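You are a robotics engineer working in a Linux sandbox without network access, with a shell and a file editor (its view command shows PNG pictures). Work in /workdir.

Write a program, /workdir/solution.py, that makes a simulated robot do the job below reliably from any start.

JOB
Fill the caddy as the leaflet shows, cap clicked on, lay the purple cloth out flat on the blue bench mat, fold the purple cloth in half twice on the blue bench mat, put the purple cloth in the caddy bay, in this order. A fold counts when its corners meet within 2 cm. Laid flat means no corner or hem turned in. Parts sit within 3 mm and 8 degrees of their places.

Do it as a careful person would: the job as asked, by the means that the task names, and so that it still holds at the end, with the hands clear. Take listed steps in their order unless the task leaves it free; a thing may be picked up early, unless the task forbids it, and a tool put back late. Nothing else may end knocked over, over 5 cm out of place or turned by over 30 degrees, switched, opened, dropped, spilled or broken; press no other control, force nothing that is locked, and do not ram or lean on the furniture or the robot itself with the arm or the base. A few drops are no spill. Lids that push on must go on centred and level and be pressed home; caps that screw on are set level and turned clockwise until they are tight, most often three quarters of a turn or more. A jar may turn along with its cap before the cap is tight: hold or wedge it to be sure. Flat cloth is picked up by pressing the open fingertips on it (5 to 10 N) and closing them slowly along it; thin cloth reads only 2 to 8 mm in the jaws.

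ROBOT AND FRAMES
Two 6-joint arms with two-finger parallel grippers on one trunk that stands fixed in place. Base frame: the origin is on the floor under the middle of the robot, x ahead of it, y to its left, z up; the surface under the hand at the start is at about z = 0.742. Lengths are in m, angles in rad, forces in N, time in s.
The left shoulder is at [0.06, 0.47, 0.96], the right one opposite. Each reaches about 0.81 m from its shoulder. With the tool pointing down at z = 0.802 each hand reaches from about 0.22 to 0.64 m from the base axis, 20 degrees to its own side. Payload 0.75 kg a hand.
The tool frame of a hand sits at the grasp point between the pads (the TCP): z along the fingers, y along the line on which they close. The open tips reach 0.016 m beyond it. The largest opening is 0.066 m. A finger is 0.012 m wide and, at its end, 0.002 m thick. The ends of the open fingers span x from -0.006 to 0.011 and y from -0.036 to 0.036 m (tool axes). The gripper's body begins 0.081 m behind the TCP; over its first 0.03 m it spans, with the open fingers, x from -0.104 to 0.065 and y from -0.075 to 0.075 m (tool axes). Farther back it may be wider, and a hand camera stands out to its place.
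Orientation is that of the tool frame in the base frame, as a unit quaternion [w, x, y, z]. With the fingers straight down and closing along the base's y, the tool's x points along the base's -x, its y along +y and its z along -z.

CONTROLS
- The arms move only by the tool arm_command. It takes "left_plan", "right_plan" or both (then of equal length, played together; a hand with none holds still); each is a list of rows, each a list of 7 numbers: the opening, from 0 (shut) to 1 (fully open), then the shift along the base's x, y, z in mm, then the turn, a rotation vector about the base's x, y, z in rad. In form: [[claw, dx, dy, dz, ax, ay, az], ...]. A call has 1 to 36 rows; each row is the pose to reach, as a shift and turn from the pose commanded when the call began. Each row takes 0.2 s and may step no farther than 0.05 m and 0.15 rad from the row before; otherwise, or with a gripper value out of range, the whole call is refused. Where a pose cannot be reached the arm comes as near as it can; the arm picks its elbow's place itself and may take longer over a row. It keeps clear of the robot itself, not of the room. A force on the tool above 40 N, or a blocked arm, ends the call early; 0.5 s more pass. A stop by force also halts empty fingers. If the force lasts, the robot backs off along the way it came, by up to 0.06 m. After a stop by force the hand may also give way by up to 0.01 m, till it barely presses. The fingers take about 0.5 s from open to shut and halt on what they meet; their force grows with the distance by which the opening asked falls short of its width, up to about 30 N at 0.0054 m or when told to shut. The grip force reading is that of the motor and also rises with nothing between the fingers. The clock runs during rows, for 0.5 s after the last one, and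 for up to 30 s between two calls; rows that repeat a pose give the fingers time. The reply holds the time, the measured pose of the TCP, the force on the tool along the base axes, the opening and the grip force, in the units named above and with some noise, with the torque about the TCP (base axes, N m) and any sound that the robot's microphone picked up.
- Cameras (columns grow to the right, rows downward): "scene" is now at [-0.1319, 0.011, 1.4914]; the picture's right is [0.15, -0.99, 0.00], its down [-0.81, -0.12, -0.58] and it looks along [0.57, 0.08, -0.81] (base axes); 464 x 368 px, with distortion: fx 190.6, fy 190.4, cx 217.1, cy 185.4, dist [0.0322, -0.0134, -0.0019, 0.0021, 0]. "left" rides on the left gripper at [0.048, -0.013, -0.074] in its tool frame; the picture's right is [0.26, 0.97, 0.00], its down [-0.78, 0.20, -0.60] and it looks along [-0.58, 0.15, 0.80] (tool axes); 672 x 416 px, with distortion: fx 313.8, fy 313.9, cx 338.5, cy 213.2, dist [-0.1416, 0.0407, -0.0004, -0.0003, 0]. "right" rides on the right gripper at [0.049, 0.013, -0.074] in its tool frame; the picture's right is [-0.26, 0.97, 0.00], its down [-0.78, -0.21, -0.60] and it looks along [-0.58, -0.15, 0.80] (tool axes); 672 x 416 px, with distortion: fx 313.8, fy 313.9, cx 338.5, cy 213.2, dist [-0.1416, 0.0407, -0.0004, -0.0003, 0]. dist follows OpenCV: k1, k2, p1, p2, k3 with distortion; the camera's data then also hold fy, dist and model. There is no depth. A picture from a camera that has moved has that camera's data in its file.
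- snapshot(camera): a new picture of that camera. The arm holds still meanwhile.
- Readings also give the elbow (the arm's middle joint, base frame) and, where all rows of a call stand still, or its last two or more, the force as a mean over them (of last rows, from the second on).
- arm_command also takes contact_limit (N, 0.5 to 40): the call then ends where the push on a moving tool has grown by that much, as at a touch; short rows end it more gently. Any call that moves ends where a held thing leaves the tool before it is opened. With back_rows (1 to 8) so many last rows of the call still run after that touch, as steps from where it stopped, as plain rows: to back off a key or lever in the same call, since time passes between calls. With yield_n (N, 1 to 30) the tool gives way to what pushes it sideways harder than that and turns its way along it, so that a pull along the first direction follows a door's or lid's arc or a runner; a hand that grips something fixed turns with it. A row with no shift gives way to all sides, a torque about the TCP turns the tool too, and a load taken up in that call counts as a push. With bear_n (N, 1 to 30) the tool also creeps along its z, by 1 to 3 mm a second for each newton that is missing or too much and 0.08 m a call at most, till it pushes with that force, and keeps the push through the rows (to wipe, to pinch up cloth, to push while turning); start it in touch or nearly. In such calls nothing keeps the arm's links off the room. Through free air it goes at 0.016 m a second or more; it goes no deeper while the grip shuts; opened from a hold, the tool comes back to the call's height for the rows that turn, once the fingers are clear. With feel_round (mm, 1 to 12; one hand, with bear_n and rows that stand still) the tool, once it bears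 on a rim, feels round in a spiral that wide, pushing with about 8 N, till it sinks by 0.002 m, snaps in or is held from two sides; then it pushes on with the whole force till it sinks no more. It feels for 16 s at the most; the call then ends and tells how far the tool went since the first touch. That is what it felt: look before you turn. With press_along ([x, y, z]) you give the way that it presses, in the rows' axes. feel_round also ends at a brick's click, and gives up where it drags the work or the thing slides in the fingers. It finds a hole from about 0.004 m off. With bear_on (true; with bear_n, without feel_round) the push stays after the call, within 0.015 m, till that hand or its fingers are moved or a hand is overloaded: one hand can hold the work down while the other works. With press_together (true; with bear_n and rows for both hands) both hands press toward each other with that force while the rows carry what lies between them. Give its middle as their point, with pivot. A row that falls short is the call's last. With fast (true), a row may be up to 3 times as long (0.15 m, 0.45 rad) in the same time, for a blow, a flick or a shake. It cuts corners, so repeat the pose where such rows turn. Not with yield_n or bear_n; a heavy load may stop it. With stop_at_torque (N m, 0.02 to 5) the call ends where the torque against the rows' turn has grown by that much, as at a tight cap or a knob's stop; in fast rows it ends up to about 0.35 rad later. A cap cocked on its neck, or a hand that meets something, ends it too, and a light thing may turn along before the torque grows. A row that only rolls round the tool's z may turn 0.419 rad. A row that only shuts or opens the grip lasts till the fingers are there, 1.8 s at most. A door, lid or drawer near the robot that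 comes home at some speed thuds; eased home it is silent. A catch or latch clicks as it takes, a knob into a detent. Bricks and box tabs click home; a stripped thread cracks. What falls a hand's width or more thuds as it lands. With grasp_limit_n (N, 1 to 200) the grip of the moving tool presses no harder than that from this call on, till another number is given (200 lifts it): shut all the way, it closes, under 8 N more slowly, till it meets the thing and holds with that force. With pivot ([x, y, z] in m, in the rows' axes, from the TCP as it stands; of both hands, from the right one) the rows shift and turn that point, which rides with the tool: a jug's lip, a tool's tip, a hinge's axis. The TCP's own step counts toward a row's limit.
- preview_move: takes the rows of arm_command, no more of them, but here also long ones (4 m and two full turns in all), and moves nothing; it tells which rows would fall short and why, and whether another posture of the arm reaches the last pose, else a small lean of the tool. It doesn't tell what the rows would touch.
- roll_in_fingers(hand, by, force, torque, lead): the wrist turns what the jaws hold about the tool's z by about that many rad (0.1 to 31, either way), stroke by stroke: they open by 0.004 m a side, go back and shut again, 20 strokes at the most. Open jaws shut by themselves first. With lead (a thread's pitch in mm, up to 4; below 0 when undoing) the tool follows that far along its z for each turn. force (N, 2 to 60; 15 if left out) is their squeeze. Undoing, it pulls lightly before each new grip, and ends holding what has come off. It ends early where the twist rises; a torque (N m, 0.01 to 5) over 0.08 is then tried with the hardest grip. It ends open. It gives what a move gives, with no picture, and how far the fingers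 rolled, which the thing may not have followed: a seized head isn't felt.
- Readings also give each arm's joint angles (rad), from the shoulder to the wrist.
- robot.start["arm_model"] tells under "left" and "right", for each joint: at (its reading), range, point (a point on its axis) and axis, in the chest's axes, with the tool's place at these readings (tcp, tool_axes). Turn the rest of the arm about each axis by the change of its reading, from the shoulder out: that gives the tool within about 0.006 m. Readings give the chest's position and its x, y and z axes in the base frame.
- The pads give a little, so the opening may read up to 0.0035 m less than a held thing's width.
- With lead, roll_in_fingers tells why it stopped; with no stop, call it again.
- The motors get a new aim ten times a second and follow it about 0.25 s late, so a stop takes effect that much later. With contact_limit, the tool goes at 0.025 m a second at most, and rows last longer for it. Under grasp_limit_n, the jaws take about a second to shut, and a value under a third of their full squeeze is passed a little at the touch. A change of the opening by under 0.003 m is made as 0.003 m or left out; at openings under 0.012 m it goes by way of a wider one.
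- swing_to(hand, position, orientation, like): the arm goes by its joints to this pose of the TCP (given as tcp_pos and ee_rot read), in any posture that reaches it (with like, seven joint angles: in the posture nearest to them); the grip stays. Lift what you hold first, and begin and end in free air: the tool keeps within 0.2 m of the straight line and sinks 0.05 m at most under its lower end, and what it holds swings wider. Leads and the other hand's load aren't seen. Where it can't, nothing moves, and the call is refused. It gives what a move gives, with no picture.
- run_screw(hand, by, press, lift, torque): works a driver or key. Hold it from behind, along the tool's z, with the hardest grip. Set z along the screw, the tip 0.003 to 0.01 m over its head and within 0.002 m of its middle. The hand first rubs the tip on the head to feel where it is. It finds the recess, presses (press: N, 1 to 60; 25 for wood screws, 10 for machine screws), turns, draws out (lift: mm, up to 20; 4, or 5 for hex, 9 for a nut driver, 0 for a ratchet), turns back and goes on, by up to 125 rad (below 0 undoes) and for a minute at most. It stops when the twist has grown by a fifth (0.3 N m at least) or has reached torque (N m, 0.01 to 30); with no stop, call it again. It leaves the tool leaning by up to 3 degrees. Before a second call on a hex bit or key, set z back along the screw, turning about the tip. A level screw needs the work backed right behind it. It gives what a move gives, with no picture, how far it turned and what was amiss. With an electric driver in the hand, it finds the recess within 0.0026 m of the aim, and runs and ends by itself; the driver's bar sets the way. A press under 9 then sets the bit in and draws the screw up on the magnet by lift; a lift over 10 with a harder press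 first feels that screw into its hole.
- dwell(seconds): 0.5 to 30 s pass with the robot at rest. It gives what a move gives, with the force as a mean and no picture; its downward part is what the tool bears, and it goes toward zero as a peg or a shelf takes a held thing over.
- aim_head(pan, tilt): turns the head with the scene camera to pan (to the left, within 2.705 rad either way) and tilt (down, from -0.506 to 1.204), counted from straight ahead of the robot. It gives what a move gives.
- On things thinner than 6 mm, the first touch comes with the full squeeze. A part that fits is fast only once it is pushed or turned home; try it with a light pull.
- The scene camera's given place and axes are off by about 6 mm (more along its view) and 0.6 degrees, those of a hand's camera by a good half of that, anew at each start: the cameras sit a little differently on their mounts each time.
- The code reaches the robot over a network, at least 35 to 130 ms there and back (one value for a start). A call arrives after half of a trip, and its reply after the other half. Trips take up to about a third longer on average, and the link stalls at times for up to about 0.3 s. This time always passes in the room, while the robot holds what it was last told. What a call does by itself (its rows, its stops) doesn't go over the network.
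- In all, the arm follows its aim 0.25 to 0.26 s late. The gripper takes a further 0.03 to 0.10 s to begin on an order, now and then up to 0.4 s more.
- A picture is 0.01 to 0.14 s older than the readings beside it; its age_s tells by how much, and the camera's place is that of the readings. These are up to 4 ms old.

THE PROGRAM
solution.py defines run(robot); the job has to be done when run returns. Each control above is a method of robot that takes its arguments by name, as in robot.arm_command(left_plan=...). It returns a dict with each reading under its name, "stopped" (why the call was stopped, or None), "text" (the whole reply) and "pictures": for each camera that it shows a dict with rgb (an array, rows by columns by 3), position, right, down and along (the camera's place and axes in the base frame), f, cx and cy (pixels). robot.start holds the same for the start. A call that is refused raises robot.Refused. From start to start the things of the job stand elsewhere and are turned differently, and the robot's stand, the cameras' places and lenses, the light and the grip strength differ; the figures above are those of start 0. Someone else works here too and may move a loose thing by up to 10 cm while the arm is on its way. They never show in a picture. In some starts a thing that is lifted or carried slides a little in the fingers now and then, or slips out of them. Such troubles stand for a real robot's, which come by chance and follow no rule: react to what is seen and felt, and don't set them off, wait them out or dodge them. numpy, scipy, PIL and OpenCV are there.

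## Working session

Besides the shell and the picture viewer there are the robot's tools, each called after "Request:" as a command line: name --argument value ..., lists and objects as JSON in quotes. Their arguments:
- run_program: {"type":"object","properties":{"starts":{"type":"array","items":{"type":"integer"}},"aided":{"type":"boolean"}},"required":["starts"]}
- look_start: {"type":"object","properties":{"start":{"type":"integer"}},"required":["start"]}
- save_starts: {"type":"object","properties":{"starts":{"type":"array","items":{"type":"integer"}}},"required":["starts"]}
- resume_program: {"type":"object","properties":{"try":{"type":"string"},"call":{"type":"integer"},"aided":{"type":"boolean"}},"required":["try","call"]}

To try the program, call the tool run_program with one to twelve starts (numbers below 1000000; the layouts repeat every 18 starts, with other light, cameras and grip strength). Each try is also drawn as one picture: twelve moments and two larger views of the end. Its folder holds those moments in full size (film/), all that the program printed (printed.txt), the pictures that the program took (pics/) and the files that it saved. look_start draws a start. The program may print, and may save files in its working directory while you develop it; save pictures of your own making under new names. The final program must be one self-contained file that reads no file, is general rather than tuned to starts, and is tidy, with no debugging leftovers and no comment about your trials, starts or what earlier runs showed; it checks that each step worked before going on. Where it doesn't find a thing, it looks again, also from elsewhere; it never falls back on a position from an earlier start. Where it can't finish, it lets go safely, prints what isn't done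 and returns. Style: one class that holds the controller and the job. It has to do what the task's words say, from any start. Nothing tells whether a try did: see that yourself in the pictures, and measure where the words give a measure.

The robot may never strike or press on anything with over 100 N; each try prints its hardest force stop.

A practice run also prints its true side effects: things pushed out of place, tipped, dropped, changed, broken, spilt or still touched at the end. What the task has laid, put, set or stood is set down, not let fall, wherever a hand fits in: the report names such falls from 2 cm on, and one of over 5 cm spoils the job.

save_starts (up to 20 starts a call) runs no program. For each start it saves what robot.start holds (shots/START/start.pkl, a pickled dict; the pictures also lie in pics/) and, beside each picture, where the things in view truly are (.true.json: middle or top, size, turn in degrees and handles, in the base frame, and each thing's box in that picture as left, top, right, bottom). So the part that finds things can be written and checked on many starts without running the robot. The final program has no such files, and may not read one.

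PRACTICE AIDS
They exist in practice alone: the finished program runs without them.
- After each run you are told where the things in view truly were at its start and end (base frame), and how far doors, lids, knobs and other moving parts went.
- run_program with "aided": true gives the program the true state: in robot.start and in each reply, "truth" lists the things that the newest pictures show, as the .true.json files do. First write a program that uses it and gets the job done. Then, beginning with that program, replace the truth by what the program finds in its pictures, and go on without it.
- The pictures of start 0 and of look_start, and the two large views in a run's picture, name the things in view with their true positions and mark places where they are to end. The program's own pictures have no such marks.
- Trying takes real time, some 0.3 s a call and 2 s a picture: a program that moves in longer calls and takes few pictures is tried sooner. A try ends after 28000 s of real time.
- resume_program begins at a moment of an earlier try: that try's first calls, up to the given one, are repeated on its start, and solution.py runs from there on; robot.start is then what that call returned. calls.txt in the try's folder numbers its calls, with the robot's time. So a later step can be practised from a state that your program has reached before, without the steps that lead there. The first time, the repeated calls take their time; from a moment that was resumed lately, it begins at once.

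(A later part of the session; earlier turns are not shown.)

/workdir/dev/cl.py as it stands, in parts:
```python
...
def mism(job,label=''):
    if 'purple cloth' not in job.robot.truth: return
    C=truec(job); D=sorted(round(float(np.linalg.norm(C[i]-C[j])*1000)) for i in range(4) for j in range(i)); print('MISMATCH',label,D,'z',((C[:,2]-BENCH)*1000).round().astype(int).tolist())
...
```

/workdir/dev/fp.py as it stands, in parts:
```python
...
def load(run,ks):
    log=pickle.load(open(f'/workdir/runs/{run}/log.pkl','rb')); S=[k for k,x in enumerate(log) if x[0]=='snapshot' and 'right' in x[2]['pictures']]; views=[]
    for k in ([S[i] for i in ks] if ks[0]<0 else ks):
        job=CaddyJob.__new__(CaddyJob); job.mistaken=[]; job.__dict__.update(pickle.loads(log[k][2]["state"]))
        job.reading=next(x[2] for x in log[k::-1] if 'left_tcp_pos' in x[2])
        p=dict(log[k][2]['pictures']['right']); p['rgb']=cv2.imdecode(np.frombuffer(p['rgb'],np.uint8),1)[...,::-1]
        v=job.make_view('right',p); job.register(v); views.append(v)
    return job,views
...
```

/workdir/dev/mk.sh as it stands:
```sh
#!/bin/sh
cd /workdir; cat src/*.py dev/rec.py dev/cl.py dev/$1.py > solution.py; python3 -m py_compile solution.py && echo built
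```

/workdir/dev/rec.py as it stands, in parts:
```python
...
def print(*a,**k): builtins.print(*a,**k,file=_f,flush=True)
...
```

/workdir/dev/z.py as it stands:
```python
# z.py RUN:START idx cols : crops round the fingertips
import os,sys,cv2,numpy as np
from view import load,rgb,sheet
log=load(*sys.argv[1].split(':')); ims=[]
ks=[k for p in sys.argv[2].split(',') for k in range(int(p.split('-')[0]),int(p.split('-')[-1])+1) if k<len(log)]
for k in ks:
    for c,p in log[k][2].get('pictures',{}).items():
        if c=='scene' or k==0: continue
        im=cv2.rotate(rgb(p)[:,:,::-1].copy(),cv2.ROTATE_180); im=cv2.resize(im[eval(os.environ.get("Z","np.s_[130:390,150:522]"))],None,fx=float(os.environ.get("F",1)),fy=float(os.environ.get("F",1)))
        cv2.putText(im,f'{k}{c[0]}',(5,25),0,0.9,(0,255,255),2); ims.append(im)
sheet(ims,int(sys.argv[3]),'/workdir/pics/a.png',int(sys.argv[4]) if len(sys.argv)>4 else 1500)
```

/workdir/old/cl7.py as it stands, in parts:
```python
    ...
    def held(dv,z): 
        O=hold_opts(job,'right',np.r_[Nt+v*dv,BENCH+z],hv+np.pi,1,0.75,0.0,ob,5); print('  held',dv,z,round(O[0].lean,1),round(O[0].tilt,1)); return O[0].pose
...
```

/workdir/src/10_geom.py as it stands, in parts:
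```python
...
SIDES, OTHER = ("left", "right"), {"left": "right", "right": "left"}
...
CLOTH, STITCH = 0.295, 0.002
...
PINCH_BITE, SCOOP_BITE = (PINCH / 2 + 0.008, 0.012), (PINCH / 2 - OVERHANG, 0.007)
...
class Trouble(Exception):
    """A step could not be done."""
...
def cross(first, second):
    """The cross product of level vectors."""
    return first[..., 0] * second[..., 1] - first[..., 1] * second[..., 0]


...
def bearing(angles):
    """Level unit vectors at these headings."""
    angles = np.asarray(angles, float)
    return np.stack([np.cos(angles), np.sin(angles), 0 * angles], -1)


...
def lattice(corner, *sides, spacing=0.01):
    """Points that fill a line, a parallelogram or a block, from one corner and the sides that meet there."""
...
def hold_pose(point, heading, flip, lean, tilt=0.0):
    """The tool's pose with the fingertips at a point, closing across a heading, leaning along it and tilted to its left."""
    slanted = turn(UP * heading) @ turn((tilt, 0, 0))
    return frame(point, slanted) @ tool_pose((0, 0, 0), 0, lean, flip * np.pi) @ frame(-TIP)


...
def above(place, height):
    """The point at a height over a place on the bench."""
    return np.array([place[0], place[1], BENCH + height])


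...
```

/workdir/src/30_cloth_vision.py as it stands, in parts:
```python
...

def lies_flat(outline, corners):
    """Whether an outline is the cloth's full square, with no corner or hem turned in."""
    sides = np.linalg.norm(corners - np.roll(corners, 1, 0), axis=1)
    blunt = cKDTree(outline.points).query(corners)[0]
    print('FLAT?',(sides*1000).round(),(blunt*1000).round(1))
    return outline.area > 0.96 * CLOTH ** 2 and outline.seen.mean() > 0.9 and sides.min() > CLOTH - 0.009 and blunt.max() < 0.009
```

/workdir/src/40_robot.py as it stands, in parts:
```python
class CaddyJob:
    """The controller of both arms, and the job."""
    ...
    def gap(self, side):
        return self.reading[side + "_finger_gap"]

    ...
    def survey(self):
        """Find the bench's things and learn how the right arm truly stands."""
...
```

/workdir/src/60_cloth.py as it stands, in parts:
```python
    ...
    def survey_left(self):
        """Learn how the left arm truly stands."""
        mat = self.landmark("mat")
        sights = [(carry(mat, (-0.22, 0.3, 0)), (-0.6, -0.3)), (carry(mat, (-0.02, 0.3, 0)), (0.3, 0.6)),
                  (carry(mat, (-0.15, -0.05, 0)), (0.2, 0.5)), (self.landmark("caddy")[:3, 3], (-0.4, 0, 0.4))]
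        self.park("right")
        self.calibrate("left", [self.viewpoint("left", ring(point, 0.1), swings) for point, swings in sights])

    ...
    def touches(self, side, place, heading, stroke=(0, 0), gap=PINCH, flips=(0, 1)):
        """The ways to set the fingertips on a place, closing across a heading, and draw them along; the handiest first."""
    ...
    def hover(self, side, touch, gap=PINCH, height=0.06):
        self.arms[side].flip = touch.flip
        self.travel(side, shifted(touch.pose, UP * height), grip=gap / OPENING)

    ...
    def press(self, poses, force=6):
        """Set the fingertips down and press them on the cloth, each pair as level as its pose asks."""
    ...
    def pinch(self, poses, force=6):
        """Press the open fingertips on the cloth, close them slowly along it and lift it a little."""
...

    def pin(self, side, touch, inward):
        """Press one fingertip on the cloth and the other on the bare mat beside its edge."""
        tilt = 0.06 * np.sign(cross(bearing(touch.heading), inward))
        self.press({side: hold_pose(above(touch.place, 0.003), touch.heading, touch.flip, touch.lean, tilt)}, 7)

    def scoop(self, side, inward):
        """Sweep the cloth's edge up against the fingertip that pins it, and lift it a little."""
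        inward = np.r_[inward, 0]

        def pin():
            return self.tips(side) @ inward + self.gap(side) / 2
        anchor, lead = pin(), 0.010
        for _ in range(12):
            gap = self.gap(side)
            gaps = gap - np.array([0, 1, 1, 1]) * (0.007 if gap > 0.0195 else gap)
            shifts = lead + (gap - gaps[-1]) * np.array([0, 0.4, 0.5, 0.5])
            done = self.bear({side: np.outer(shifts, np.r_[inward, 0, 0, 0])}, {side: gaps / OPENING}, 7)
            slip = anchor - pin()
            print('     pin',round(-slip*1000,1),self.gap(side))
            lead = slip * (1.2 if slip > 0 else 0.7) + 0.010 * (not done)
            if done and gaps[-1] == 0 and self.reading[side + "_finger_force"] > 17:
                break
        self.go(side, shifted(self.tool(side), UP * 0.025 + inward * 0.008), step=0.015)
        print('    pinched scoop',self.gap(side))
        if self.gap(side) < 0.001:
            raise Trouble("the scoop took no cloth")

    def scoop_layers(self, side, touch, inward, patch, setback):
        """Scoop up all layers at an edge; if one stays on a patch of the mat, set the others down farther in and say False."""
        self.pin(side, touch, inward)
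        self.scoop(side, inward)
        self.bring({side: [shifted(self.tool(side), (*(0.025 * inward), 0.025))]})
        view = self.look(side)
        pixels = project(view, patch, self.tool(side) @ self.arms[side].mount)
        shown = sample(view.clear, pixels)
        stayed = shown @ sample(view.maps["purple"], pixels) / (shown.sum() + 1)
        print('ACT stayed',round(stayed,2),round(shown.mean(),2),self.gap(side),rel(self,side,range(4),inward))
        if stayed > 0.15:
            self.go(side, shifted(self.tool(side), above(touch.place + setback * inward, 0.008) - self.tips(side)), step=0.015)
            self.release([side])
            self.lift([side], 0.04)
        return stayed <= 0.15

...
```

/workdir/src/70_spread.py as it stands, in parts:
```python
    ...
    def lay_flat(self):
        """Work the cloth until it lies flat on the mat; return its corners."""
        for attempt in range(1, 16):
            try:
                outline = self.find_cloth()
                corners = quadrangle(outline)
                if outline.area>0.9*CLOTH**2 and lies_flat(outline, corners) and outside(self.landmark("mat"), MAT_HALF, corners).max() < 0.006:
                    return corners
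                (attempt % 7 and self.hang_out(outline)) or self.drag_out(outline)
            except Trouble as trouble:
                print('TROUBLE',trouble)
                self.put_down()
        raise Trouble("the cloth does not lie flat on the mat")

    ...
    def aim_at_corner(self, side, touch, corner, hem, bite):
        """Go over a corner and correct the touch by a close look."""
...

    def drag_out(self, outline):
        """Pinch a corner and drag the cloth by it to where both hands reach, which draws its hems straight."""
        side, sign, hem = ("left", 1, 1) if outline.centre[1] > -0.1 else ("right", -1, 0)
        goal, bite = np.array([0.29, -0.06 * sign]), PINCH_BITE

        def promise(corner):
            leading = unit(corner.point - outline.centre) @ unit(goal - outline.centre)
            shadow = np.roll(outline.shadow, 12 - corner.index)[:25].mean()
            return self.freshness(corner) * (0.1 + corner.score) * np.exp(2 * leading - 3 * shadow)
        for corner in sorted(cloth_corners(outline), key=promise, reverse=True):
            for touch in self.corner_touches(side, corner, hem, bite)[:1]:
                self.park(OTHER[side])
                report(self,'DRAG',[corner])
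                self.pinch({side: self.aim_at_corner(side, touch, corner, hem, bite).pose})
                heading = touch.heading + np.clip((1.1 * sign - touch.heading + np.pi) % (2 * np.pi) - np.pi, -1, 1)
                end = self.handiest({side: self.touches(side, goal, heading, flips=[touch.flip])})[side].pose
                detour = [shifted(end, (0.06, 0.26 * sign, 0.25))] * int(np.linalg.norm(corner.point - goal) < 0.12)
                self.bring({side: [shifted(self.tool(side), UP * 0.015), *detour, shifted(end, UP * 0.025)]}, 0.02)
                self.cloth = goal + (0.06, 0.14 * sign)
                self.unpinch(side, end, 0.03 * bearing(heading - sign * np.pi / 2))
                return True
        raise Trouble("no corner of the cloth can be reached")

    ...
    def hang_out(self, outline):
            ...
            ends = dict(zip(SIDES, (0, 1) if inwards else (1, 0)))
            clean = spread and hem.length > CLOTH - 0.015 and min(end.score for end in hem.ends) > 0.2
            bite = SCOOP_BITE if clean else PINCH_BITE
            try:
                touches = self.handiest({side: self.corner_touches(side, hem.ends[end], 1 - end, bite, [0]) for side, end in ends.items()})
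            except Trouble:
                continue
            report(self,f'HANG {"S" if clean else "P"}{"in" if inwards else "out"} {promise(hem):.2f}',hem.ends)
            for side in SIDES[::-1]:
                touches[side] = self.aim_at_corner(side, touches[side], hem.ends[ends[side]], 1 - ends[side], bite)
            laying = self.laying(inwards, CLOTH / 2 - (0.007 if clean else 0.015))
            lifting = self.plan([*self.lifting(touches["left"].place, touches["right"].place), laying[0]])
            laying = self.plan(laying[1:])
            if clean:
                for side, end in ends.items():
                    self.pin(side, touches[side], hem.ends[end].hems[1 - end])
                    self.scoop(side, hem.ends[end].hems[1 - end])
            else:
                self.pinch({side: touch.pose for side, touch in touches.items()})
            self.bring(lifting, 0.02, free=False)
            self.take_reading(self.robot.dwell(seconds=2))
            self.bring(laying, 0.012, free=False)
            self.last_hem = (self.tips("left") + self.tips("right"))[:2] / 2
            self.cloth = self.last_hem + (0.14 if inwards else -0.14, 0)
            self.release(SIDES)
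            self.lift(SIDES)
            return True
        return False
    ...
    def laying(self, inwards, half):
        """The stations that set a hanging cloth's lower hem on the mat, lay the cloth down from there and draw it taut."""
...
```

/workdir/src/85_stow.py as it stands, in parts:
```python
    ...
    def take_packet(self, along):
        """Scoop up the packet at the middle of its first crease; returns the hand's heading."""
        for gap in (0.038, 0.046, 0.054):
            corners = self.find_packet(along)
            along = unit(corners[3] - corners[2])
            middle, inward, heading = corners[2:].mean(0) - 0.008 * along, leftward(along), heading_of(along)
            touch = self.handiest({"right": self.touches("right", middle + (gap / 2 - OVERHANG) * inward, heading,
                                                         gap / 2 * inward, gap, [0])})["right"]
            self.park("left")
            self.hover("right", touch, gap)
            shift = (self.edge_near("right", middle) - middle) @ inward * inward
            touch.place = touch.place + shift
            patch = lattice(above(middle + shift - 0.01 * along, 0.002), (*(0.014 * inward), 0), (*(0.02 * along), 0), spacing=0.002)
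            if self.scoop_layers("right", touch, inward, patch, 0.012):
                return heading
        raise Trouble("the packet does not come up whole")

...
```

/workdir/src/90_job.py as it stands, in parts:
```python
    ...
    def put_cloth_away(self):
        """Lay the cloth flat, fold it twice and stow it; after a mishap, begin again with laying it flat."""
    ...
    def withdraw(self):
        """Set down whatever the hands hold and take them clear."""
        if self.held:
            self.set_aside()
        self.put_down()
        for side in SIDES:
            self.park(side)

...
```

View /workdir/pics/a.png

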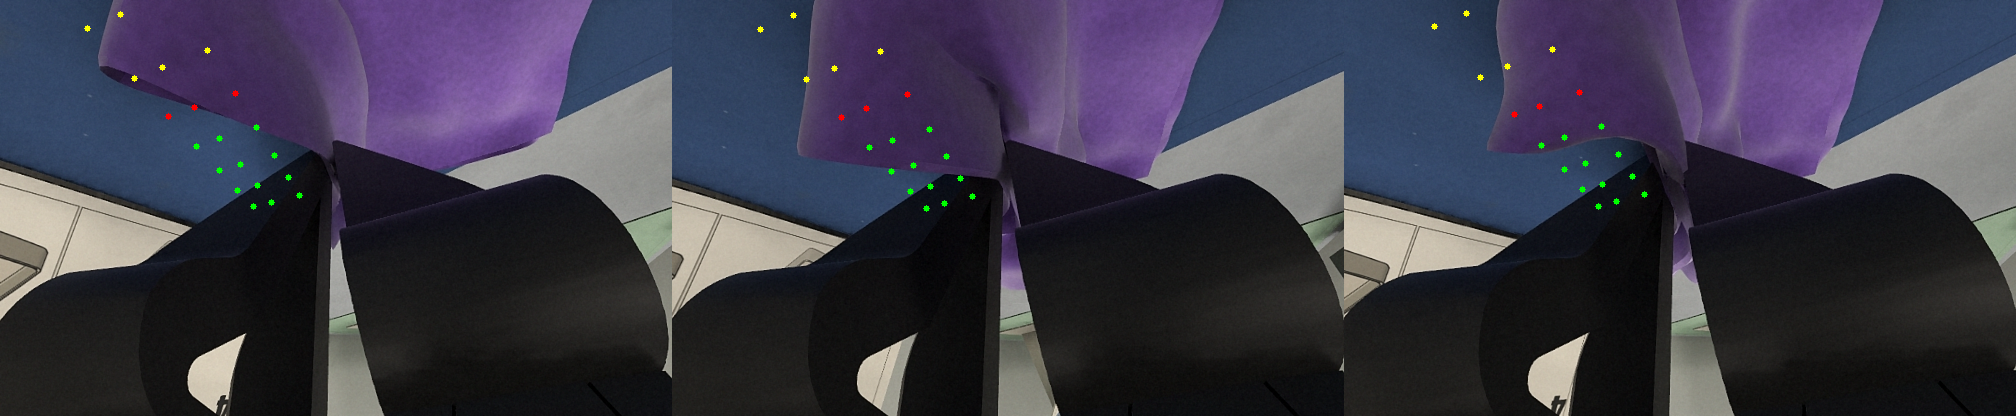

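```bash
cd /workdir && grep -h "stayed" runs/099_start202/log.txt | cut -c1-130; python3 - <<'E'
p='src/85_stow.py'; s=open(p).read()
s=s.replace("patch = lattice(above(middle + shift - 0.01 * along, 0.002), (*(0.014 * inward), 0), (*(0.02 * along), 0), spacing=0.002)",
 "patch = lattice(above(middle + shift + 0.044 * along, 0.002), (*(0.012 * inward), 0), (*(0.02 * along), 0), spacing=0.002)")
open(p,'w').write(s)
p='src/60_cloth.py'; s=open(p).read()
a=s.index('    def pin(self'); b=s.index('        inward = np.r_[inward, 0]\n\n        def pin():')
s=s[:a]+'''    def scoop(self, side, touch, inward):
        """Pin the cloth with one fingertip, sweep its edge up against that with the other, and lift it; False if none is held."""
        tilt = 0.06 * np.sign(cross(bearing(touch.heading), inward))
        self.press({side: hold_pose(above(touch.place, 0.003), touch.heading, touch.flip, touch.lean, tilt)}, 7)
'''+s[b:]
s=s.replace('''        if self.gap(side) < 0.001:
            raise Trouble("the scoop took no cloth")
''','''        return self.gap(side) >= 0.001
''')
s=s.replace('''        self.pin(side, touch, inward)
        self.scoop(side, inward)
''','''        if not self.scoop(side, touch, inward):
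            return False
''')
s=s.replace('''            if done and gaps[-1] == 0 and self.reading[side + "_finger_force"] > 17:''','''            if done and gaps[-1] == 0 and (self.reading[side + "_finger_force"] > 17 or self.gap(side) < 0.0005):''')
open(p,'w').write(s)
p='src/70_spread.py'; s=open(p).read()
a=s.index('            for side in SIDES[::-1]:\n                touches[side] = self.aim'); b=s.index('            laying = self.laying(')
s=s[:a]+s[b:]
s=s.replace('''                for side, end in ends.items():
                    self.pin(side, touches[side], hem.ends[end].hems[1 - end])
                    self.scoop(side, hem.ends[end].hems[1 - end])
            else:
                self.pinch({side: touch.pose for side, touch in touches.items()})
''','''                self.hover("right", touches["right"])
                for side, end in ends.items():
                    self.scoop_corner(side, touches[side], hem.ends[end], 1 - end)
            else:
                self.pinch({side: self.aim_at_corner(side, touches[side], hem.ends[ends[side]], 1 - ends[side], bite).pose
                            for side in SIDES[::-1]})
''')
s=s.replace('''    def drag_out(self''','''    def scoop_corner(self, side, touch, corner, hem):
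        """Scoop up a corner along one of its hems, with a fresh look for each try."""
        for _ in range(3):
            touch = self.aim_at_corner(side, touch, corner, hem, SCOOP_BITE)
            if self.scoop(side, touch, corner.hems[hem]):
                return
        raise Trouble("a corner of the cloth does not come up")

    def drag_out(self''')
s=s.replace("if outline.area>0.9*CLOTH**2 and lies_flat(outline, corners)","if outline.area>0.9*CLOTH**2 and lies_flat(outline, corners, 0.015)")
open(p,'w').write(s)
p='src/30_cloth_vision.py'; s=open(p).read()
s=s.replace("def lies_flat(outline, corners):","def lies_flat(outline, corners, curl):").replace("blunt.max() < 0.009","blunt.max() < curl")
open(p,'w').write(s)
E
cat > dev/e45.py <<'E'
def main(r):
    job=CaddyJob(r); r.job=job
    job.survey(); job.survey_left()
    try: job.put_cloth_away()
    except Trouble as t: print('TROUBLE final',t)
    job.withdraw(); mism(job,'end')
E
sed -i 's/for _ in range(5):\n            corners = self.lay_flat/X/' src/90_job.py; sed -i '0,/for _ in range(5):/s//for _ in range(1):/' src/90_job.py; sed -i 's/for attempt in range(1, 16)/for attempt in range(1, 9)/' src/70_spread.py; sh dev/mk.sh e45
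```

```text
ACT stayed 0.0 0.44 0.0048 [[236, 31, -42], [0, 3, 14], [1, 11, 8], [235, 27, -42]]
ACT stayed 0.7 1.0 0.0028 [[103, -70, -43], [105, -73, -35], [108, -64, -31], [99, -68, -44]]
ACT stayed 0.99 1.0 0.0032 [[77, -81, -43], [78, -87, -41], [70, -84, -30], [73, -77, -44]]
ACT stayed 0.64 1.0 0.0036 [[77, -79, -44], [75, -86, -41], [67, -82, -31], [72, -75, -45]]
built
```

Request:
run_program --starts '[19,20,23,29,35]' --aided true

```text
start 19: the program ran to its end; ended at 462 s after 187 calls; force stops 0; side effects: none; picture: runs/101_start19/film.png
truly, at the start (base frame, m): screen cleaner bottle middle [0.648, -0.327, 0.791], turned -80.0 degrees; swab tube middle [0.531, -0.343, 0.784], turned -100.0 degrees; dust brush middle [0.499, -0.453, 0.793], turned -108.0 degrees; spray cap middle [0.611, -0.434, 0.756], turned 99.0 degrees; purple cloth middle [0.441, 0.315, 0.755], its own corners [[0.45, 0.382, 0.748], [0.411, 0.316, 0.741], [0.44, 0.197, 0.741], [0.53, 0.372, 0.741]], 24% lying open; blue bench mat top [0.455, -0.15, 0.742], turned -90.0 degrees; caddy bay top [0.301, -0.335, 0.746], turned -90.0 degrees; cleaning caddy middle [0.335, -0.335, 0.757], turned -90.0 degrees; leaflet middle [0.69, -0.021, 0.875], turned -98.0 degrees
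truly, at the end (base frame, m): screen cleaner bottle middle [0.648, -0.327, 0.791], turned -80.0 degrees; swab tube middle [0.531, -0.343, 0.784], turned -100.0 degrees; dust brush middle [0.499, -0.453, 0.793], turned -108.0 degrees; spray cap middle [0.611, -0.434, 0.756], turned 99.0 degrees; purple cloth middle [0.294, -0.337, 0.751], its own corners [[0.333, -0.244, 0.75], [0.323, -0.25, 0.764], [0.332, -0.266, 0.769], [0.327, -0.244, 0.748]], 26% lying open; blue bench mat top [0.455, -0.15, 0.742], turned -90.0 degrees; caddy bay top [0.301, -0.335, 0.746], turned -90.0 degrees; red scrap tray middle [0.38, 0.57, 0.754], turned -90.0 degrees; cleaning caddy middle [0.335, -0.335, 0.757], turned -90.0 degrees; back cover middle [0.385, -0.755, 0.748], turned -95.0 degrees; slim battery middle [0.53, -0.665, 0.756], turned -90.0 degrees; grey bumper middle [0.314, 0.795, 0.771], turned -90.0 degrees; phone bezel middle [0.38, 0.795, 0.77], turned -90.0 degrees; cracked display middle [0.38, 0.795, 0.768], turned -90.0 degrees; rugged phone body middle [0.38, 0.795, 0.763], turned -90.0 degrees; orange bumper middle [0.446, 0.795, 0.771], turned -90.0 degrees

start 20: the program ran to its end; ended at 546 s after 205 calls; force stops 0; side effects: none; picture: runs/101_start20/film.png
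truly, at the start (base frame, m): screen cleaner bottle middle [0.666, -0.368, 0.791], turned 75.0 degrees; swab tube middle [0.611, -0.436, 0.784], turned -158.0 degrees; dust brush middle [0.513, -0.465, 0.793], turned -114.0 degrees; spray cap middle [0.558, -0.4, 0.756], turned -14.0 degrees; purple cloth middle [0.383, 0.35, 0.755], its own corners [[0.433, 0.406, 0.746], [0.349, 0.379, 0.741], [0.28, 0.267, 0.741], [0.486, 0.322, 0.741]], 26% lying open; blue bench mat top [0.455, -0.15, 0.742], turned -90.0 degrees; caddy bay top [0.301, -0.335, 0.746], turned -90.0 degrees; cleaning caddy middle [0.335, -0.335, 0.757], turned -90.0 degrees; leaflet middle [0.657, -0.084, 0.875], turned -105.0 degrees; slim battery middle [0.53, -0.665, 0.756], turned -90.0 degrees
truly, at the end (base frame, m): screen cleaner bottle middle [0.666, -0.368, 0.791], turned 75.0 degrees; swab tube middle [0.611, -0.436, 0.784], turned -158.0 degrees; dust brush middle [0.513, -0.465, 0.793], turned -114.0 degrees; spray cap middle [0.558, -0.4, 0.756], turned -14.0 degrees; purple cloth middle [0.291, -0.336, 0.751], its own corners [[0.338, -0.249, 0.748], [0.345, -0.25, 0.748], [0.363, -0.27, 0.761], [0.332, -0.25, 0.747]], 27% lying open; blue bench mat top [0.455, -0.15, 0.742], turned -90.0 degrees; caddy bay top [0.301, -0.335, 0.746], turned -90.0 degrees; red scrap tray middle [0.38, 0.57, 0.754], turned -90.0 degrees; cleaning caddy middle [0.335, -0.335, 0.757], turned -90.0 degrees; back cover middle [0.385, -0.755, 0.748], turned -95.0 degrees; slim battery middle [0.53, -0.665, 0.756], turned -90.0 degrees; grey bumper middle [0.314, 0.795, 0.771], turned -90.0 degrees; phone bezel middle [0.38, 0.795, 0.77], turned -90.0 degrees; cracked display middle [0.38, 0.795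, 0.768], turned -90.0 degrees; rugged phone body middle [0.38, 0.795, 0.763], turned -90.0 degrees; main board middle [0.53, -0.755, 0.756], turned -90.0 degrees

start 23: the program ran to its end; ended at 492 s after 195 calls; force stops 0; side effects: none; picture: runs/101_start23/film.png
truly, at the start (base frame, m): screen cleaner bottle middle [0.647, -0.424, 0.791], turned -117.0 degrees; swab tube middle [0.618, -0.549, 0.784], turned -84.0 degrees; dust brush middle [0.651, -0.476, 0.793], turned -113.0 degrees; spray cap middle [0.559, -0.263, 0.756], turned 166.0 degrees; purple cloth middle [0.451, 0.186, 0.754], its own corners [[0.46, 0.247, 0.744], [0.408, 0.181, 0.741], [0.442, 0.055, 0.743], [0.541, 0.257, 0.741]], 29% lying open; blue bench mat top [0.555, -0.25, 0.742], turned -90.0 degrees; caddy bay top [0.401, -0.435, 0.746], turned -90.0 degrees; cleaning caddy middle [0.435, -0.435, 0.757], turned -90.0 degrees
truly, at the end (base frame, m): screen cleaner bottle middle [0.647, -0.424, 0.791], turned -117.0 degrees; swab tube middle [0.618, -0.549, 0.784], turned -84.0 degrees; dust brush middle [0.651, -0.476, 0.793], turned -113.0 degrees; spray cap middle [0.559, -0.263, 0.756], turned 166.0 degrees; purple cloth middle [0.496, -0.076, 0.746], its own corners [[0.344, 0.061, 0.743], [0.386, -0.23, 0.744], [0.582, -0.216, 0.743], [0.603, 0.071, 0.743]], 81% lying open; blue bench mat top [0.555, -0.25, 0.742], turned -90.0 degrees; caddy bay top [0.401, -0.435, 0.746], turned -90.0 degrees; cleaning caddy middle [0.435, -0.435, 0.757], turned -90.0 degrees; red scrap tray middle [0.48, 0.47, 0.754], turned -90.0 degrees; grey bumper middle [0.414, 0.695, 0.771], turned -90.0 degrees; phone bezel middle [0.48, 0.695, 0.77],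 turned -90.0 degrees; cracked display middle [0.48, 0.695, 0.768], turned -90.0 degrees; rugged phone body middle [0.48, 0.695, 0.763], turned -90.0 degrees; orange bumper middle [0.546, 0.695, 0.771], turned -90.0 degrees

start 29: the program ran to its end; ended at 598 s after 247 calls; force stops 0; side effects: none; picture: runs/101_start29/film.png
truly, at the start (base frame, m): screen cleaner bottle middle [0.661, -0.244, 0.791], turned 107.0 degrees; swab tube middle [0.62, -0.195, 0.784], turned 104.0 degrees; dust brush middle [0.663, -0.35, 0.793], turned -111.0 degrees; spray cap middle [0.616, -0.41, 0.756], turned -122.0 degrees; purple cloth middle [0.493, 0.431, 0.755], its own corners [[0.548, 0.485, 0.748], [0.464, 0.466, 0.741], [0.383, 0.352, 0.741], [0.604, 0.406, 0.741]], 30% lying open; blue bench mat top [0.555, -0.1, 0.742], turned -90.0 degrees; caddy bay top [0.401, -0.285, 0.746], turned -90.0 degrees; cleaning caddy middle [0.435, -0.285, 0.757], turned -90.0 degrees
truly, at the end (base frame, m): screen cleaner bottle middle [0.661, -0.244, 0.791], turned 107.0 degrees; swab tube middle [0.62, -0.195, 0.784], turned 104.0 degrees; dust brush middle [0.663, -0.35, 0.793], turned -111.0 degrees; spray cap middle [0.616, -0.41, 0.756], turned -122.0 degrees; purple cloth middle [0.49, 0.033, 0.748], its own corners [[0.538, 0.111, 0.743], [0.519, 0.127, 0.743], [0.518, 0.124, 0.747], [0.512, 0.133, 0.743]], 26% lying open; blue bench mat top [0.555, -0.1, 0.742], turned -90.0 degrees; caddy bay top [0.401, -0.285, 0.746], turned -90.0 degrees; red scrap tray middle [0.48, 0.62, 0.754], turned -90.0 degrees; back cover middle [0.485, -0.705, 0.748], turned -95.0 degrees; cleaning caddy middle [0.435, -0.285, 0.757], turned -90.0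 degrees; slim battery middle [0.63, -0.615, 0.756], turned -90.0 degrees

start 35: the program ran to its end; ended at 469 s after 168 calls; force stops 0; side effects: none; picture: runs/101_start35/film.png
truly, at the start (base frame, m): screen cleaner bottle middle [0.605, -0.136, 0.791], turned 180.0 degrees; swab tube middle [0.602, -0.365, 0.784], turned 58.0 degrees; dust brush middle [0.673, -0.45, 0.793], turned -91.0 degrees; spray cap middle [0.606, -0.421, 0.756], turned 139.0 degrees; purple cloth middle [0.393, 0.303, 0.76], its own corners [[0.432, 0.366, 0.745], [0.355, 0.314, 0.741], [0.329, 0.195, 0.746], [0.509, 0.316, 0.741]], 27% lying open; blue bench mat top [0.505, -0.2, 0.742], turned -90.0 degrees; caddy bay top [0.351, -0.385, 0.746], turned -90.0 degrees; cleaning caddy middle [0.385, -0.385, 0.757], turned -90.0 degrees
truly, at the end (base frame, m): screen cleaner bottle middle [0.605, -0.136, 0.791], turned 180.0 degrees; swab tube middle [0.602, -0.365, 0.784], turned 58.0 degrees; dust brush middle [0.673, -0.45, 0.793], turned -91.0 degrees; spray cap middle [0.606, -0.421, 0.756], turned 139.0 degrees; purple cloth middle [0.502, -0.024, 0.752], its own corners [[0.402, -0.048, 0.743], [0.565, -0.165, 0.743], [0.408, -0.012, 0.749], [0.546, 0.105, 0.743]], 44% lying open; blue bench mat top [0.505, -0.2, 0.742], turned -90.0 degrees; caddy bay top [0.351, -0.385, 0.746], turned -90.0 degrees; red scrap tray middle [0.43, 0.52, 0.754], turned -90.0 degrees; cleaning caddy middle [0.385, -0.385, 0.757], turned -90.0 degrees; grey bumper middle [0.364, 0.745, 0.771], turned -90.0 degrees; phone bezel middle [0.43, 0.745, 0.77], turned -90.0 degrees; cracked display middle [0.43, 0.745, 0.768], turned -90.0 degrees; rugged phone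 body middle [0.43, 0.745, 0.763], turned -90.0 degrees; orange bumper middle [0.496, 0.745, 0.771], turned -90.0 degrees; back cover middle [0.435, -0.805, 0.748], turned -95.0 degrees; slim battery middle [0.58, -0.715, 0.756], turned -90.0 degrees
```

```bash
cd /workdir; cat > dev/acts.sh <<'E'
#!/bin/sh
# acts.sh RUN START [head] [width]
grep -E '^(VIEWS|ACT|TROUBLE|MISMATCH|FLAT|DONE|    pinched|    travel)|passed its limit' /workdir/runs/$(printf %03d $1)_start$2/log.txt | grep -vE "^ACT (lay|slide)" | sed -E 's/np.float64//g; s/array//g; s/^VIEWS /V/; s/ area / a/; s/ true / t/; s/ seen 1.0//; s/^ACT //; s/ +pinched( scoop)?/p/; s/^ *(#[0-9]+).* w=[0-9.]+ .* at ([0-9]+) N.*/\1 STOP \2/; s/TROUBLE /T:/; s/^MISMATCH/M/; s/(stayed [^[]*).*/\1/; s/, /,/g; s/0\.00/./g; s/ +/ /g; s/\. / /g' | cut -c1-${4:-70} | head -${3:-999} | tr '\n' '|' | sed 's/|V/\nV/g'; echo
E
for s in 19 20 23 29 35; do echo "== $s"; sh dev/acts.sh 101 $s; done
```

```text
== 19
V25,27 a0.22 t0.24|DRAG [(2,1)]|p [.26]
V42,44 a0.36 t0.37|HANG Pout 0.58 [(2,4),(3,5)]|p [.27,.26]
V62,64 a0.85 t0.84|HANG Sin 1.34 [(0,3),(1,1)]|p .19|p .92
V97,99 a1.0 t1.0|FLAT? [296 295 299 299.] [2.1 2.7 2.9 4.3]|DONE flat [294 294 293 294.] [4 1 1 1.] 1.0|p [.26,.31]|M half 0.307 0.130 0.53 [8,11,291,298,298,304] z [3,2,1,1]|p 0.0102|stayed 0.16 0.98 0.01 |p .37|stayed 0.0 0.99 .37 |M released [8,11,21,22,22,25] z [3,21,19,1]|M pressed [8,13,19,21,22,25] z [3,21,19,1]
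V163,165 a0.26 t0.26|packet [156 152 158 150.] [8 7 5 3.]|p .27|stayed 0.0 0.0 .27 
V184,186 a0.26 t0.26|M stowed .7 0.26 [6,18,18,19,29,31] z [8,22,27,6]|M end [6,18,18,19,29,31] z [8,22,27,6]|
== 20
V25,27 a0.25 t0.26|DRAG [(2,3)]|p [.29]
V42,44 a0.45 t0.46|HANG Pout 0.84 [(2,16),(3,2)]|p [.29,.29]
V62,64 a0.86 t0.84|HANG Pin 1.31 [(0,3),(1,6)]|p [.27,.27]
V82,84 a0.92 t0.9|FLAT? [303 284 285 272.] [ 2.5 17.3 3.5 7.1]|HANG Sout 1.34 [(2,4),(3,2)]|p .17|p .23
V116,118 a1.0 t0.99|FLAT? [299 297 300 290.] [12 4.5 3.3 0.4]|DONE flat [285 295 279 295.] [1 8 1 1.] 0.99|p [.23,.27]|M half 0.304 0.132 0.53 [3,10,293,295,299,302] z [2,11,3,1]|p 0.0101|stayed 0.37 0.92 0.0101 |p .44|stayed 0.0 0.97 .44 |M released [7,9,10,21,23,27] z [2,10,22,1]|M pressed [7,7,9,15,16,20] z [2,7,17,1]
V181,183 a0.26 t0.26|packet [159 151 153 150.] [6 5 2 5.]|p .27|stayed 0.0 0.21 .27 
V202,204 a0.27 t0.27|M stowed .1 0.27 [6,7,13,30,35,39] z [6,6,19,5]|M end [6,7,13,30,35,39] z [6,6,19,5]|
== 23
V25,27 a0.27 t0.29|DRAG [(2,8)]|p [.2]|T:the left arm was stopped on its way
V44,46 a0.37 t0.39|HANG Pout 0.55 [(2,21),(3,3)]|p [.32,.24]
V65,67 a0.68 t0.69|HANG Pin 0.99 [(0,5),(1,7)]|p [.24,.24]
V85,87 a0.9 t0.89|HANG Sout 1.28 [(2,3),(3,3)]|p .08|p .16|p 0.0|T:the cloth is not where it was
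V137,139 a0.83 t0.84|HANG Pout 0.22 [(2,22),(3,19)]|p [.16,.24]
V157,159 a0.86 t0.85|DRAG [(0,3)]|p [.28]
V174,176 a0.72 t0.72|HANG Pout 0.04 [(2,22),(3,4)]|p [.2,.24]|T:final the cloth does not lie flat on the mat|M end [197,259,288,294,365,371] z [1,2,1,1]|
== 29
V25,27 a0.29 t0.3|DRAG [(2,11)]|p [.25]
V42,44 a0.45 t0.46|HANG Pout 0.68 [(2,17),(3,7)]|p [.25,.27]
V62,64 a0.86 t0.82|HANG Sin 1.21 [(0,10),(1,5)]|p .19|p .17
V96,98 a0.99 t1.0|FLAT? [302 294 290 296.] [ 3.8 11 7.3 8 ]|HANG Sout 1.47 [(2,3),(3,5)]|p .17|p .21
V132,134 a1.0 t0.99|FLAT? [297 298 300 289.] [1 4.3 8.5 2.4]|DONE flat [291 289 278 294.] [ 1 14 2 8.] 0.99|p [.23,.25]|M half 0.308 0.134 0.53 [24,26,278,288,298,308] z [3,15,3,1]|p .21|stayed 0.0 0.63 .21 |M released [3,10,13,21,24,30] z [1,2,8,1]|M pressed [3,9,12,21,24,30] z [1,2,7,1]
V179,181 a0.27 t0.27|packet [160 151 157 149.] [8 3 3 6.]|p .27|stayed 0.15 1.0 .27 
V202,204 a0.25 t0.25|packet [151 151 146 148.] [6 6 7 4.]|p .34|stayed 0.98 0.97 .34 
V225,227 a0.26 t0.25|packet [158 154 157 140.] [10 6 9 3.]|p .34|stayed 0.99 1.0 .34 |T:the packet does not come up whole|T:final the cloth could not be folded and stowed|M end [5,9,12,24,25,34] z [1,1,5,1]|
== 35
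V25,27 a0.26 t0.27|DRAG [(2,49)]|p [.39]
V42,44 a0.39 t0.4|DRAG [(3,2)]|p [.28]
V59,61 a0.3 t0.3|HANG Pout 0.44 [(3,20),(0,1)]|p [.34,0.0]|T:the pinch took no cloth
V76,78 a0.3 t0.31|HANG Pout 0.59 [(3,21),(0,1)]|p [.2,0.0]|T:the pinch took no cloth
V94,96 a0.29 t0.3|HANG Pout 0.15 [(2,1),(0,1)]|p [.59,0.0]|T:the pinch took no cloth
V112,114 a0.3 t0.31|HANG Pout 0.40 [(3,22),(0,2)]|p [.56,.28]
V132,134 a0.47 t0.45|DRAG [(1,2)]|p [.22]
V149,151 a0.46 t0.45|HANG Pout 0.28 [(1,8),(3,33)]|p [.28,.25]|T:final the cloth does not lie flat on the mat|M end [37,181,201,210,219,271] z [1,1,7,1]|
```

```bash
cd /workdir && cat dev/snaps.sh; for s in 19 20 29; do grep -E "snapshot|   uv|MISMATCH|stayed" runs/101_start$s/log.txt | grep -A22 -m1 "MISMATCH half" | sed -E "s/ snapshot \{'camera': '(.).*/\1/; s/MISMATCH/M/" | cut -c1-120| tr '\n' ' ' | cut -c1-1100; echo; done; ls runs/101_start19 runs/101_start19/pics | head -12
```

```text
#!/bin/sh
# snaps.sh RUN START skip cols
cd /workdir; K=$(grep -E "^  #[0-9]+ snapshot" runs/$(printf %03d $1)_start$2/log.txt | awk '{print substr($1,2)}' | tail -n +$((1+${3:-0})) | head -${5:-99} | tr '\n' ',' | sed 's/,$//'); cd dev; python3 z.py $1:$2 $K ${4:-4} 1400
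M half 0.307 0.130 0.53 [8, 11, 291, 298, 298, 304] z [3, 2, 1, 1]   #119l   #130l ACT stayed 0.16 0.98 0.01 [[237, 21, -47], [-6, 13, 18], [-58, 9, -49], [236, 13, -49]]   #135l   #150l ACT stayed 0.0 0.99 0.0037 [[233, 25, -43], [-2, 18, 0], [-1, 9, -1], [232, 16, -45]]   #152l M released [8, 11, 21, 22, 22, 25] z [3, 21, 19, 1]    uv [(-2, 4, 3), (-11, 10, 21), (-12, 21, 19), (-3, 12, 1)]   #157l M pressed [8, 13, 19, 21, 22, 25] z [3, 21, 19, 1]    uv [(-6, 4, 3), (-12, 8, 21), (-16, 21, 19), (-7, 12, 1)]   #163l   #165l   #168r   #178r ACT stayed 0.0 0.0 0.0027 [[90, -74, -41], [84, -66, -25], [72, -68, -26], [82, -73, -43]]   #184r   #186r M stowed 0.007 0.26 [6, 18, 18, 19, 29, 31] z [8, 22, 27, 6]    uv [(29, 91, 8), (18, 85, 22), (27, 69, 27), (23, 91, 6)] M end [6, 18, 18, 19, 29, 31] z [8, 22, 27, 6] 

M half 0.304 0.132 0.53 [3, 10, 293, 295, 299, 302] z [2, 11, 3, 1]   #140l   #151l ACT stayed 0.37 0.92 0.0101 [[237, 23, -45], [-4, 13, 16], [-52, 18, -43], [237, 19, -46]]   #156l   #167l ACT stayed 0.0 0.97 0.0044 [[231, 27, -44], [0, 5, 16], [-1, 15, -3], [233, 22, -43]]   #169l M released [7, 9, 10, 21, 23, 27] z [2, 10, 22, 1]    uv [(-4, 0, 2), (0, 2, 10), (-16, -2, 22), (-2, 7, 1)]   #174l M pressed [7, 7, 9, 15, 16, 20] z [2, 7, 17, 1]    uv [(-6, 3, 2), (-1, 4, 7), (-11, 0, 17), (-4, 10, 1)]   #181l   #183l   #186r   #196r ACT stayed 0.0 0.21 0.0027 [[94, -65, -47], [93, -71, -43], [84, -67, -31], [87, -67, -48]]   #202r   #204r M stowed 0.001 0.27 [6, 7, 13, 30, 35, 39] z [6, 6, 19, 5]    uv [(39, 87, 6), (46, 86, 6), (64, 66, 19), (33, 86, 5)] M end [6, 7, 13, 30, 35, 39] z [6, 6, 19, 5] 

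M half 0.308 0.134 0.53 [24, 26, 278, 288, 298, 308] z [3, 15, 3, 1]   #155l   #166l ACT stayed 0.0 0.63 0.0021 [[242, 4, -46], [3, 14, 15], [0, 6, 5], [237, 23, -48]]   #168l M released [3, 10, 13, 21, 24, 30] z [1, 2, 8, 1]    uv [(-2, 30, 1), (-12, 9, 2), (-20, 8, 8), (-10, 11, 1)]   #173l M pressed [3, 9, 12, 21, 24, 30] z [1, 2, 7, 1]    uv [(1, 27, 1), (-9, 6, 2), (-17, 4, 7), (-7, 7, 1)]   #179l   #181l   #184r   #196r ACT stayed 0.15 1.0 0.0027 [[57, -76, -46], [80, -67, -46], [81, -63, -42], [77, -69, -46]]   #202l   #204l   #207r   #219r ACT stayed 0.98 0.97 0.0034 [[46, -80, -50], [69, -71, -50], [69, -68, -45], [67, -72, -50]]   #225l   #227l   #230r 

runs/101_start19:
calls.txt
film
film.png
log.pkl
log.txt
pics
printed.txt
solution.py

runs/101_start19/pics:
000_left.json
```

```bash
cd /workdir && cat > dev/z2.py <<'E'
# z2.py cols width RUN:START:K[:cam] ... : pictures side by side
import sys,pickle,cv2,numpy as np
cols,W=int(sys.argv[1]),int(sys.argv[2]); L={}; out=[]
for a in sys.argv[3:]:
    run,st,k,*cam=a.split(':'); key=(run,st)
    if key not in L: L[key]=pickle.load(open(f'/workdir/runs/{int(run):03d}_start{st}/log.pkl','rb'))
    P=L[key][int(k)][2]['pictures']; p=P[cam[0]] if cam else next(iter(P.values()))
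    im=cv2.imdecode(np.frombuffer(p['rgb'],np.uint8),1); im=cv2.resize(im,(W//cols,W//cols*416//672),interpolation=cv2.INTER_AREA); cv2.putText(im,a,(4,14),0,0.5,(0,255,255)); out.append(im)
out+=[0*out[0]]*(-len(out)%cols)
cv2.imwrite('/workdir/pics/a.png',np.vstack([np.hstack(out[i:i+cols]) for i in range(0,len(out),cols)]))
E
python3 dev/z2.py 3 1900 101:19:150 101:19:152 101:19:157 101:20:167 101:20:169 101:20:174
```

```text
(no output)
```

View /workdir/pics/a.png

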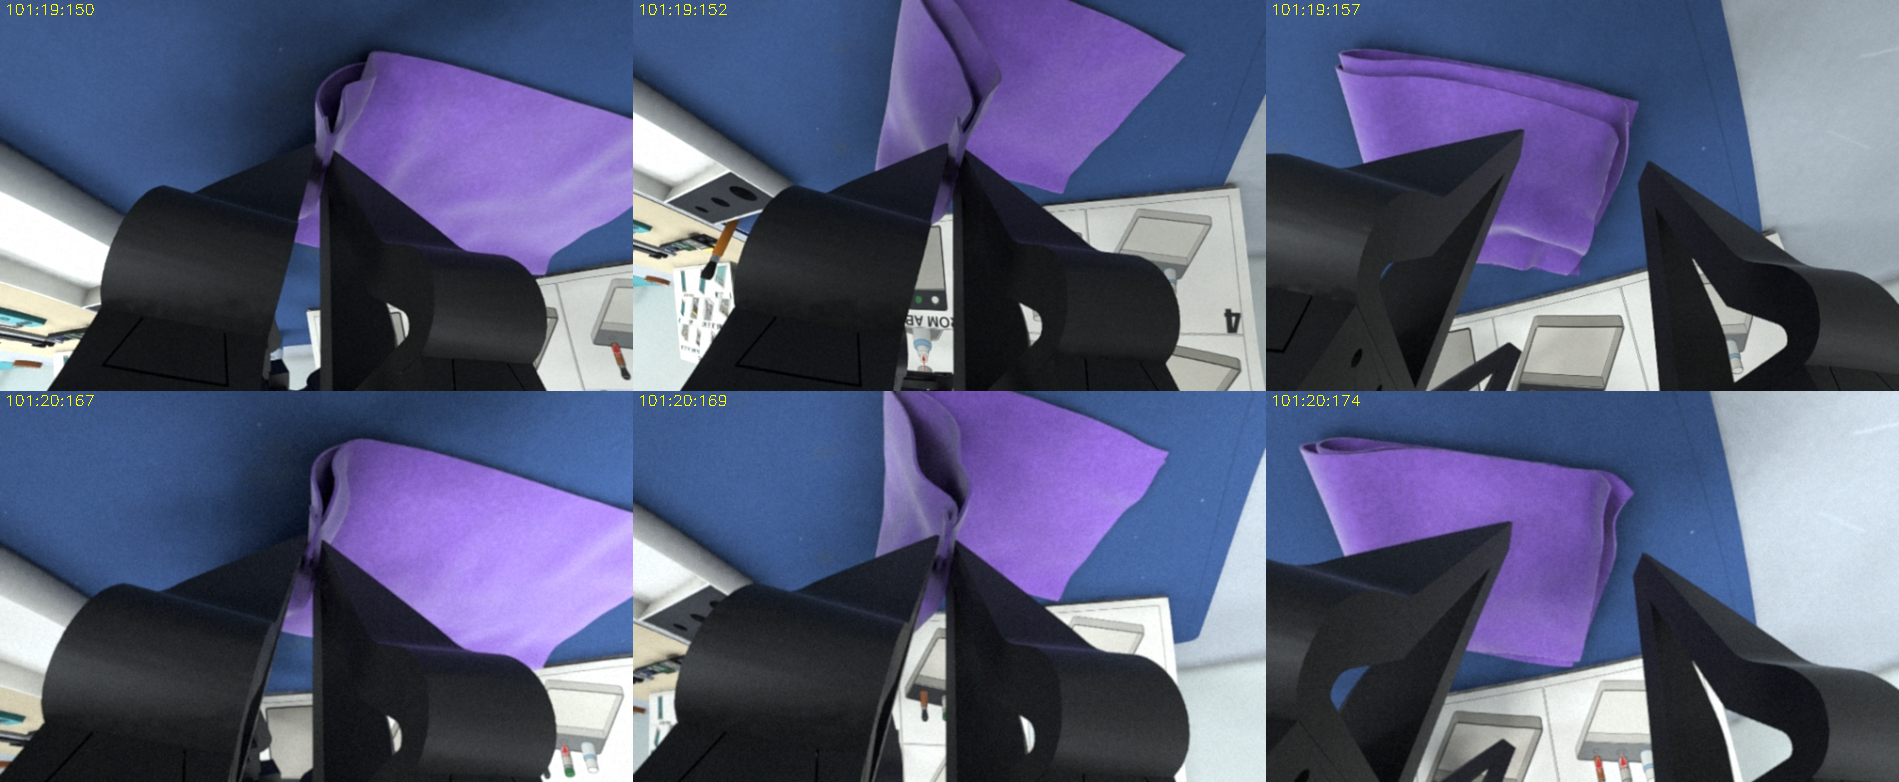

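```bash
cd /workdir && ls dev | tr '\n' ' '; ls old; ls *.md 2>/dev/null; grep -l -i "fold" dev/e*.py | tr '\n' ' '; grep -hE "^def |\"\"\"|^# " dev/e2[0-9].py dev/e3[0-9].py dev/e4[0-9].py dev/e5[0-9].py | grep -v "def main" | cut -c1-130 | sort -u | head -40; sed -n '/#119 /,/#130 /p' runs/101_start19/log.txt | cut -c1-150 | tail -9
```

```text
acts.sh ba1.py ba2.py base.py bav.pkl c1.py c2.py c3.py c4.py cal1.py cal2.py cal3.py cal4.py cal5.py cal6.py cl.py col1.py cs.py dry.py dry2.py dryrun.py e1.py e10.py e11.py e12.py e13.py e14.py e15.py e16.py e17.py e18.py e19.py e2.py e20.py e21.py e22.py e23.py e24.py e25.py e26.py e27.py e28.py e29.py e3.py e30.py e31.py e32.py e33.py e34.py e35.py e36.py e37.py e38.py e4.py e40.py e41.py e42.py e43.py e44.py e45.py e46.py e47.py e48.py e49.py e5.py e50.py e50x.py e51.py e52.py e52x.py e53.py e54.py e55.py e56.py e57.py e6.py e7.py e8.py e9.py feat.py feat2.py feat3.py finger.pkl fp.py fp2.py fq.py fr1.py fs.sh g1.py geo.py gp.py gp2.py hg.py hj.py hm.py id1.py id2.py kin.py kq.py lay.pkl lay.py lb.py lf.py lg.sh lm.py mk.sh mp.py off.py ortho.py os.sh poses.pkl ps.sh pv.pkl pv.py rec.py sh.sh snaps.sh sp.py t1.py t2.py t3.py t4.py t5.py t6.py t7.py t8.py tp.py tr.py v2.py v3.py view.py z.py z2.py zc.py 80_middle_lift.py
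cl7.py
smooth_out.py
src10
src11
src12
src13
src7
src8
src9
dev/e14.py dev/e24.py dev/e32.py dev/e40.py dev/e41.py dev/e42.py dev/e43.py dev/e44.py dev/e48.py dev/e51.py dev/e55.py dev/e56.py dev/e57.py def drop(job,n,spot,tilt):
def folds(job,r,S):
def halve(job,touches,centre,yaw,end,end_yaw):
def trial(job,r,along,p,final,inset=0.016,**k):
     pin -1.7 0.0218
  #126 t=329.2 arm_command l n=4 p=[0.2894, -0.0759, 0.764] F=[0.0, -8.9, 8.2] gap=0.0129 gf=4.1 {'bear_n': 7, 'press_along': [0, 0, -1]} w=4.3 
     pin -1.6 0.0129
  #127 t=330.6 arm_command l n=4 p=[0.2918, -0.0714, 0.764] F=[-0.5, -6.8, 8.1] gap=0.01 gf=30.9 {'bear_n': 7, 'press_along': [0, 0, -1]} w=3.5 
     pin 1.7 0.01
  #128 t=332.0 arm_command l n=4 p=[0.2961, -0.067, 0.786] F=[1.5, -4.4, -1.6] gap=0.0102 gf=30.7  w=3.9 
    pinched scoop 0.0102
  #129 t=333.6 arm_command l n=5 p=[0.3133, -0.0517, 0.8114] F=[3.7, -9.1, -2.2] gap=0.01 gf=30.6  w=5.5 
  #130 snapshot {'camera': 'left'}
```

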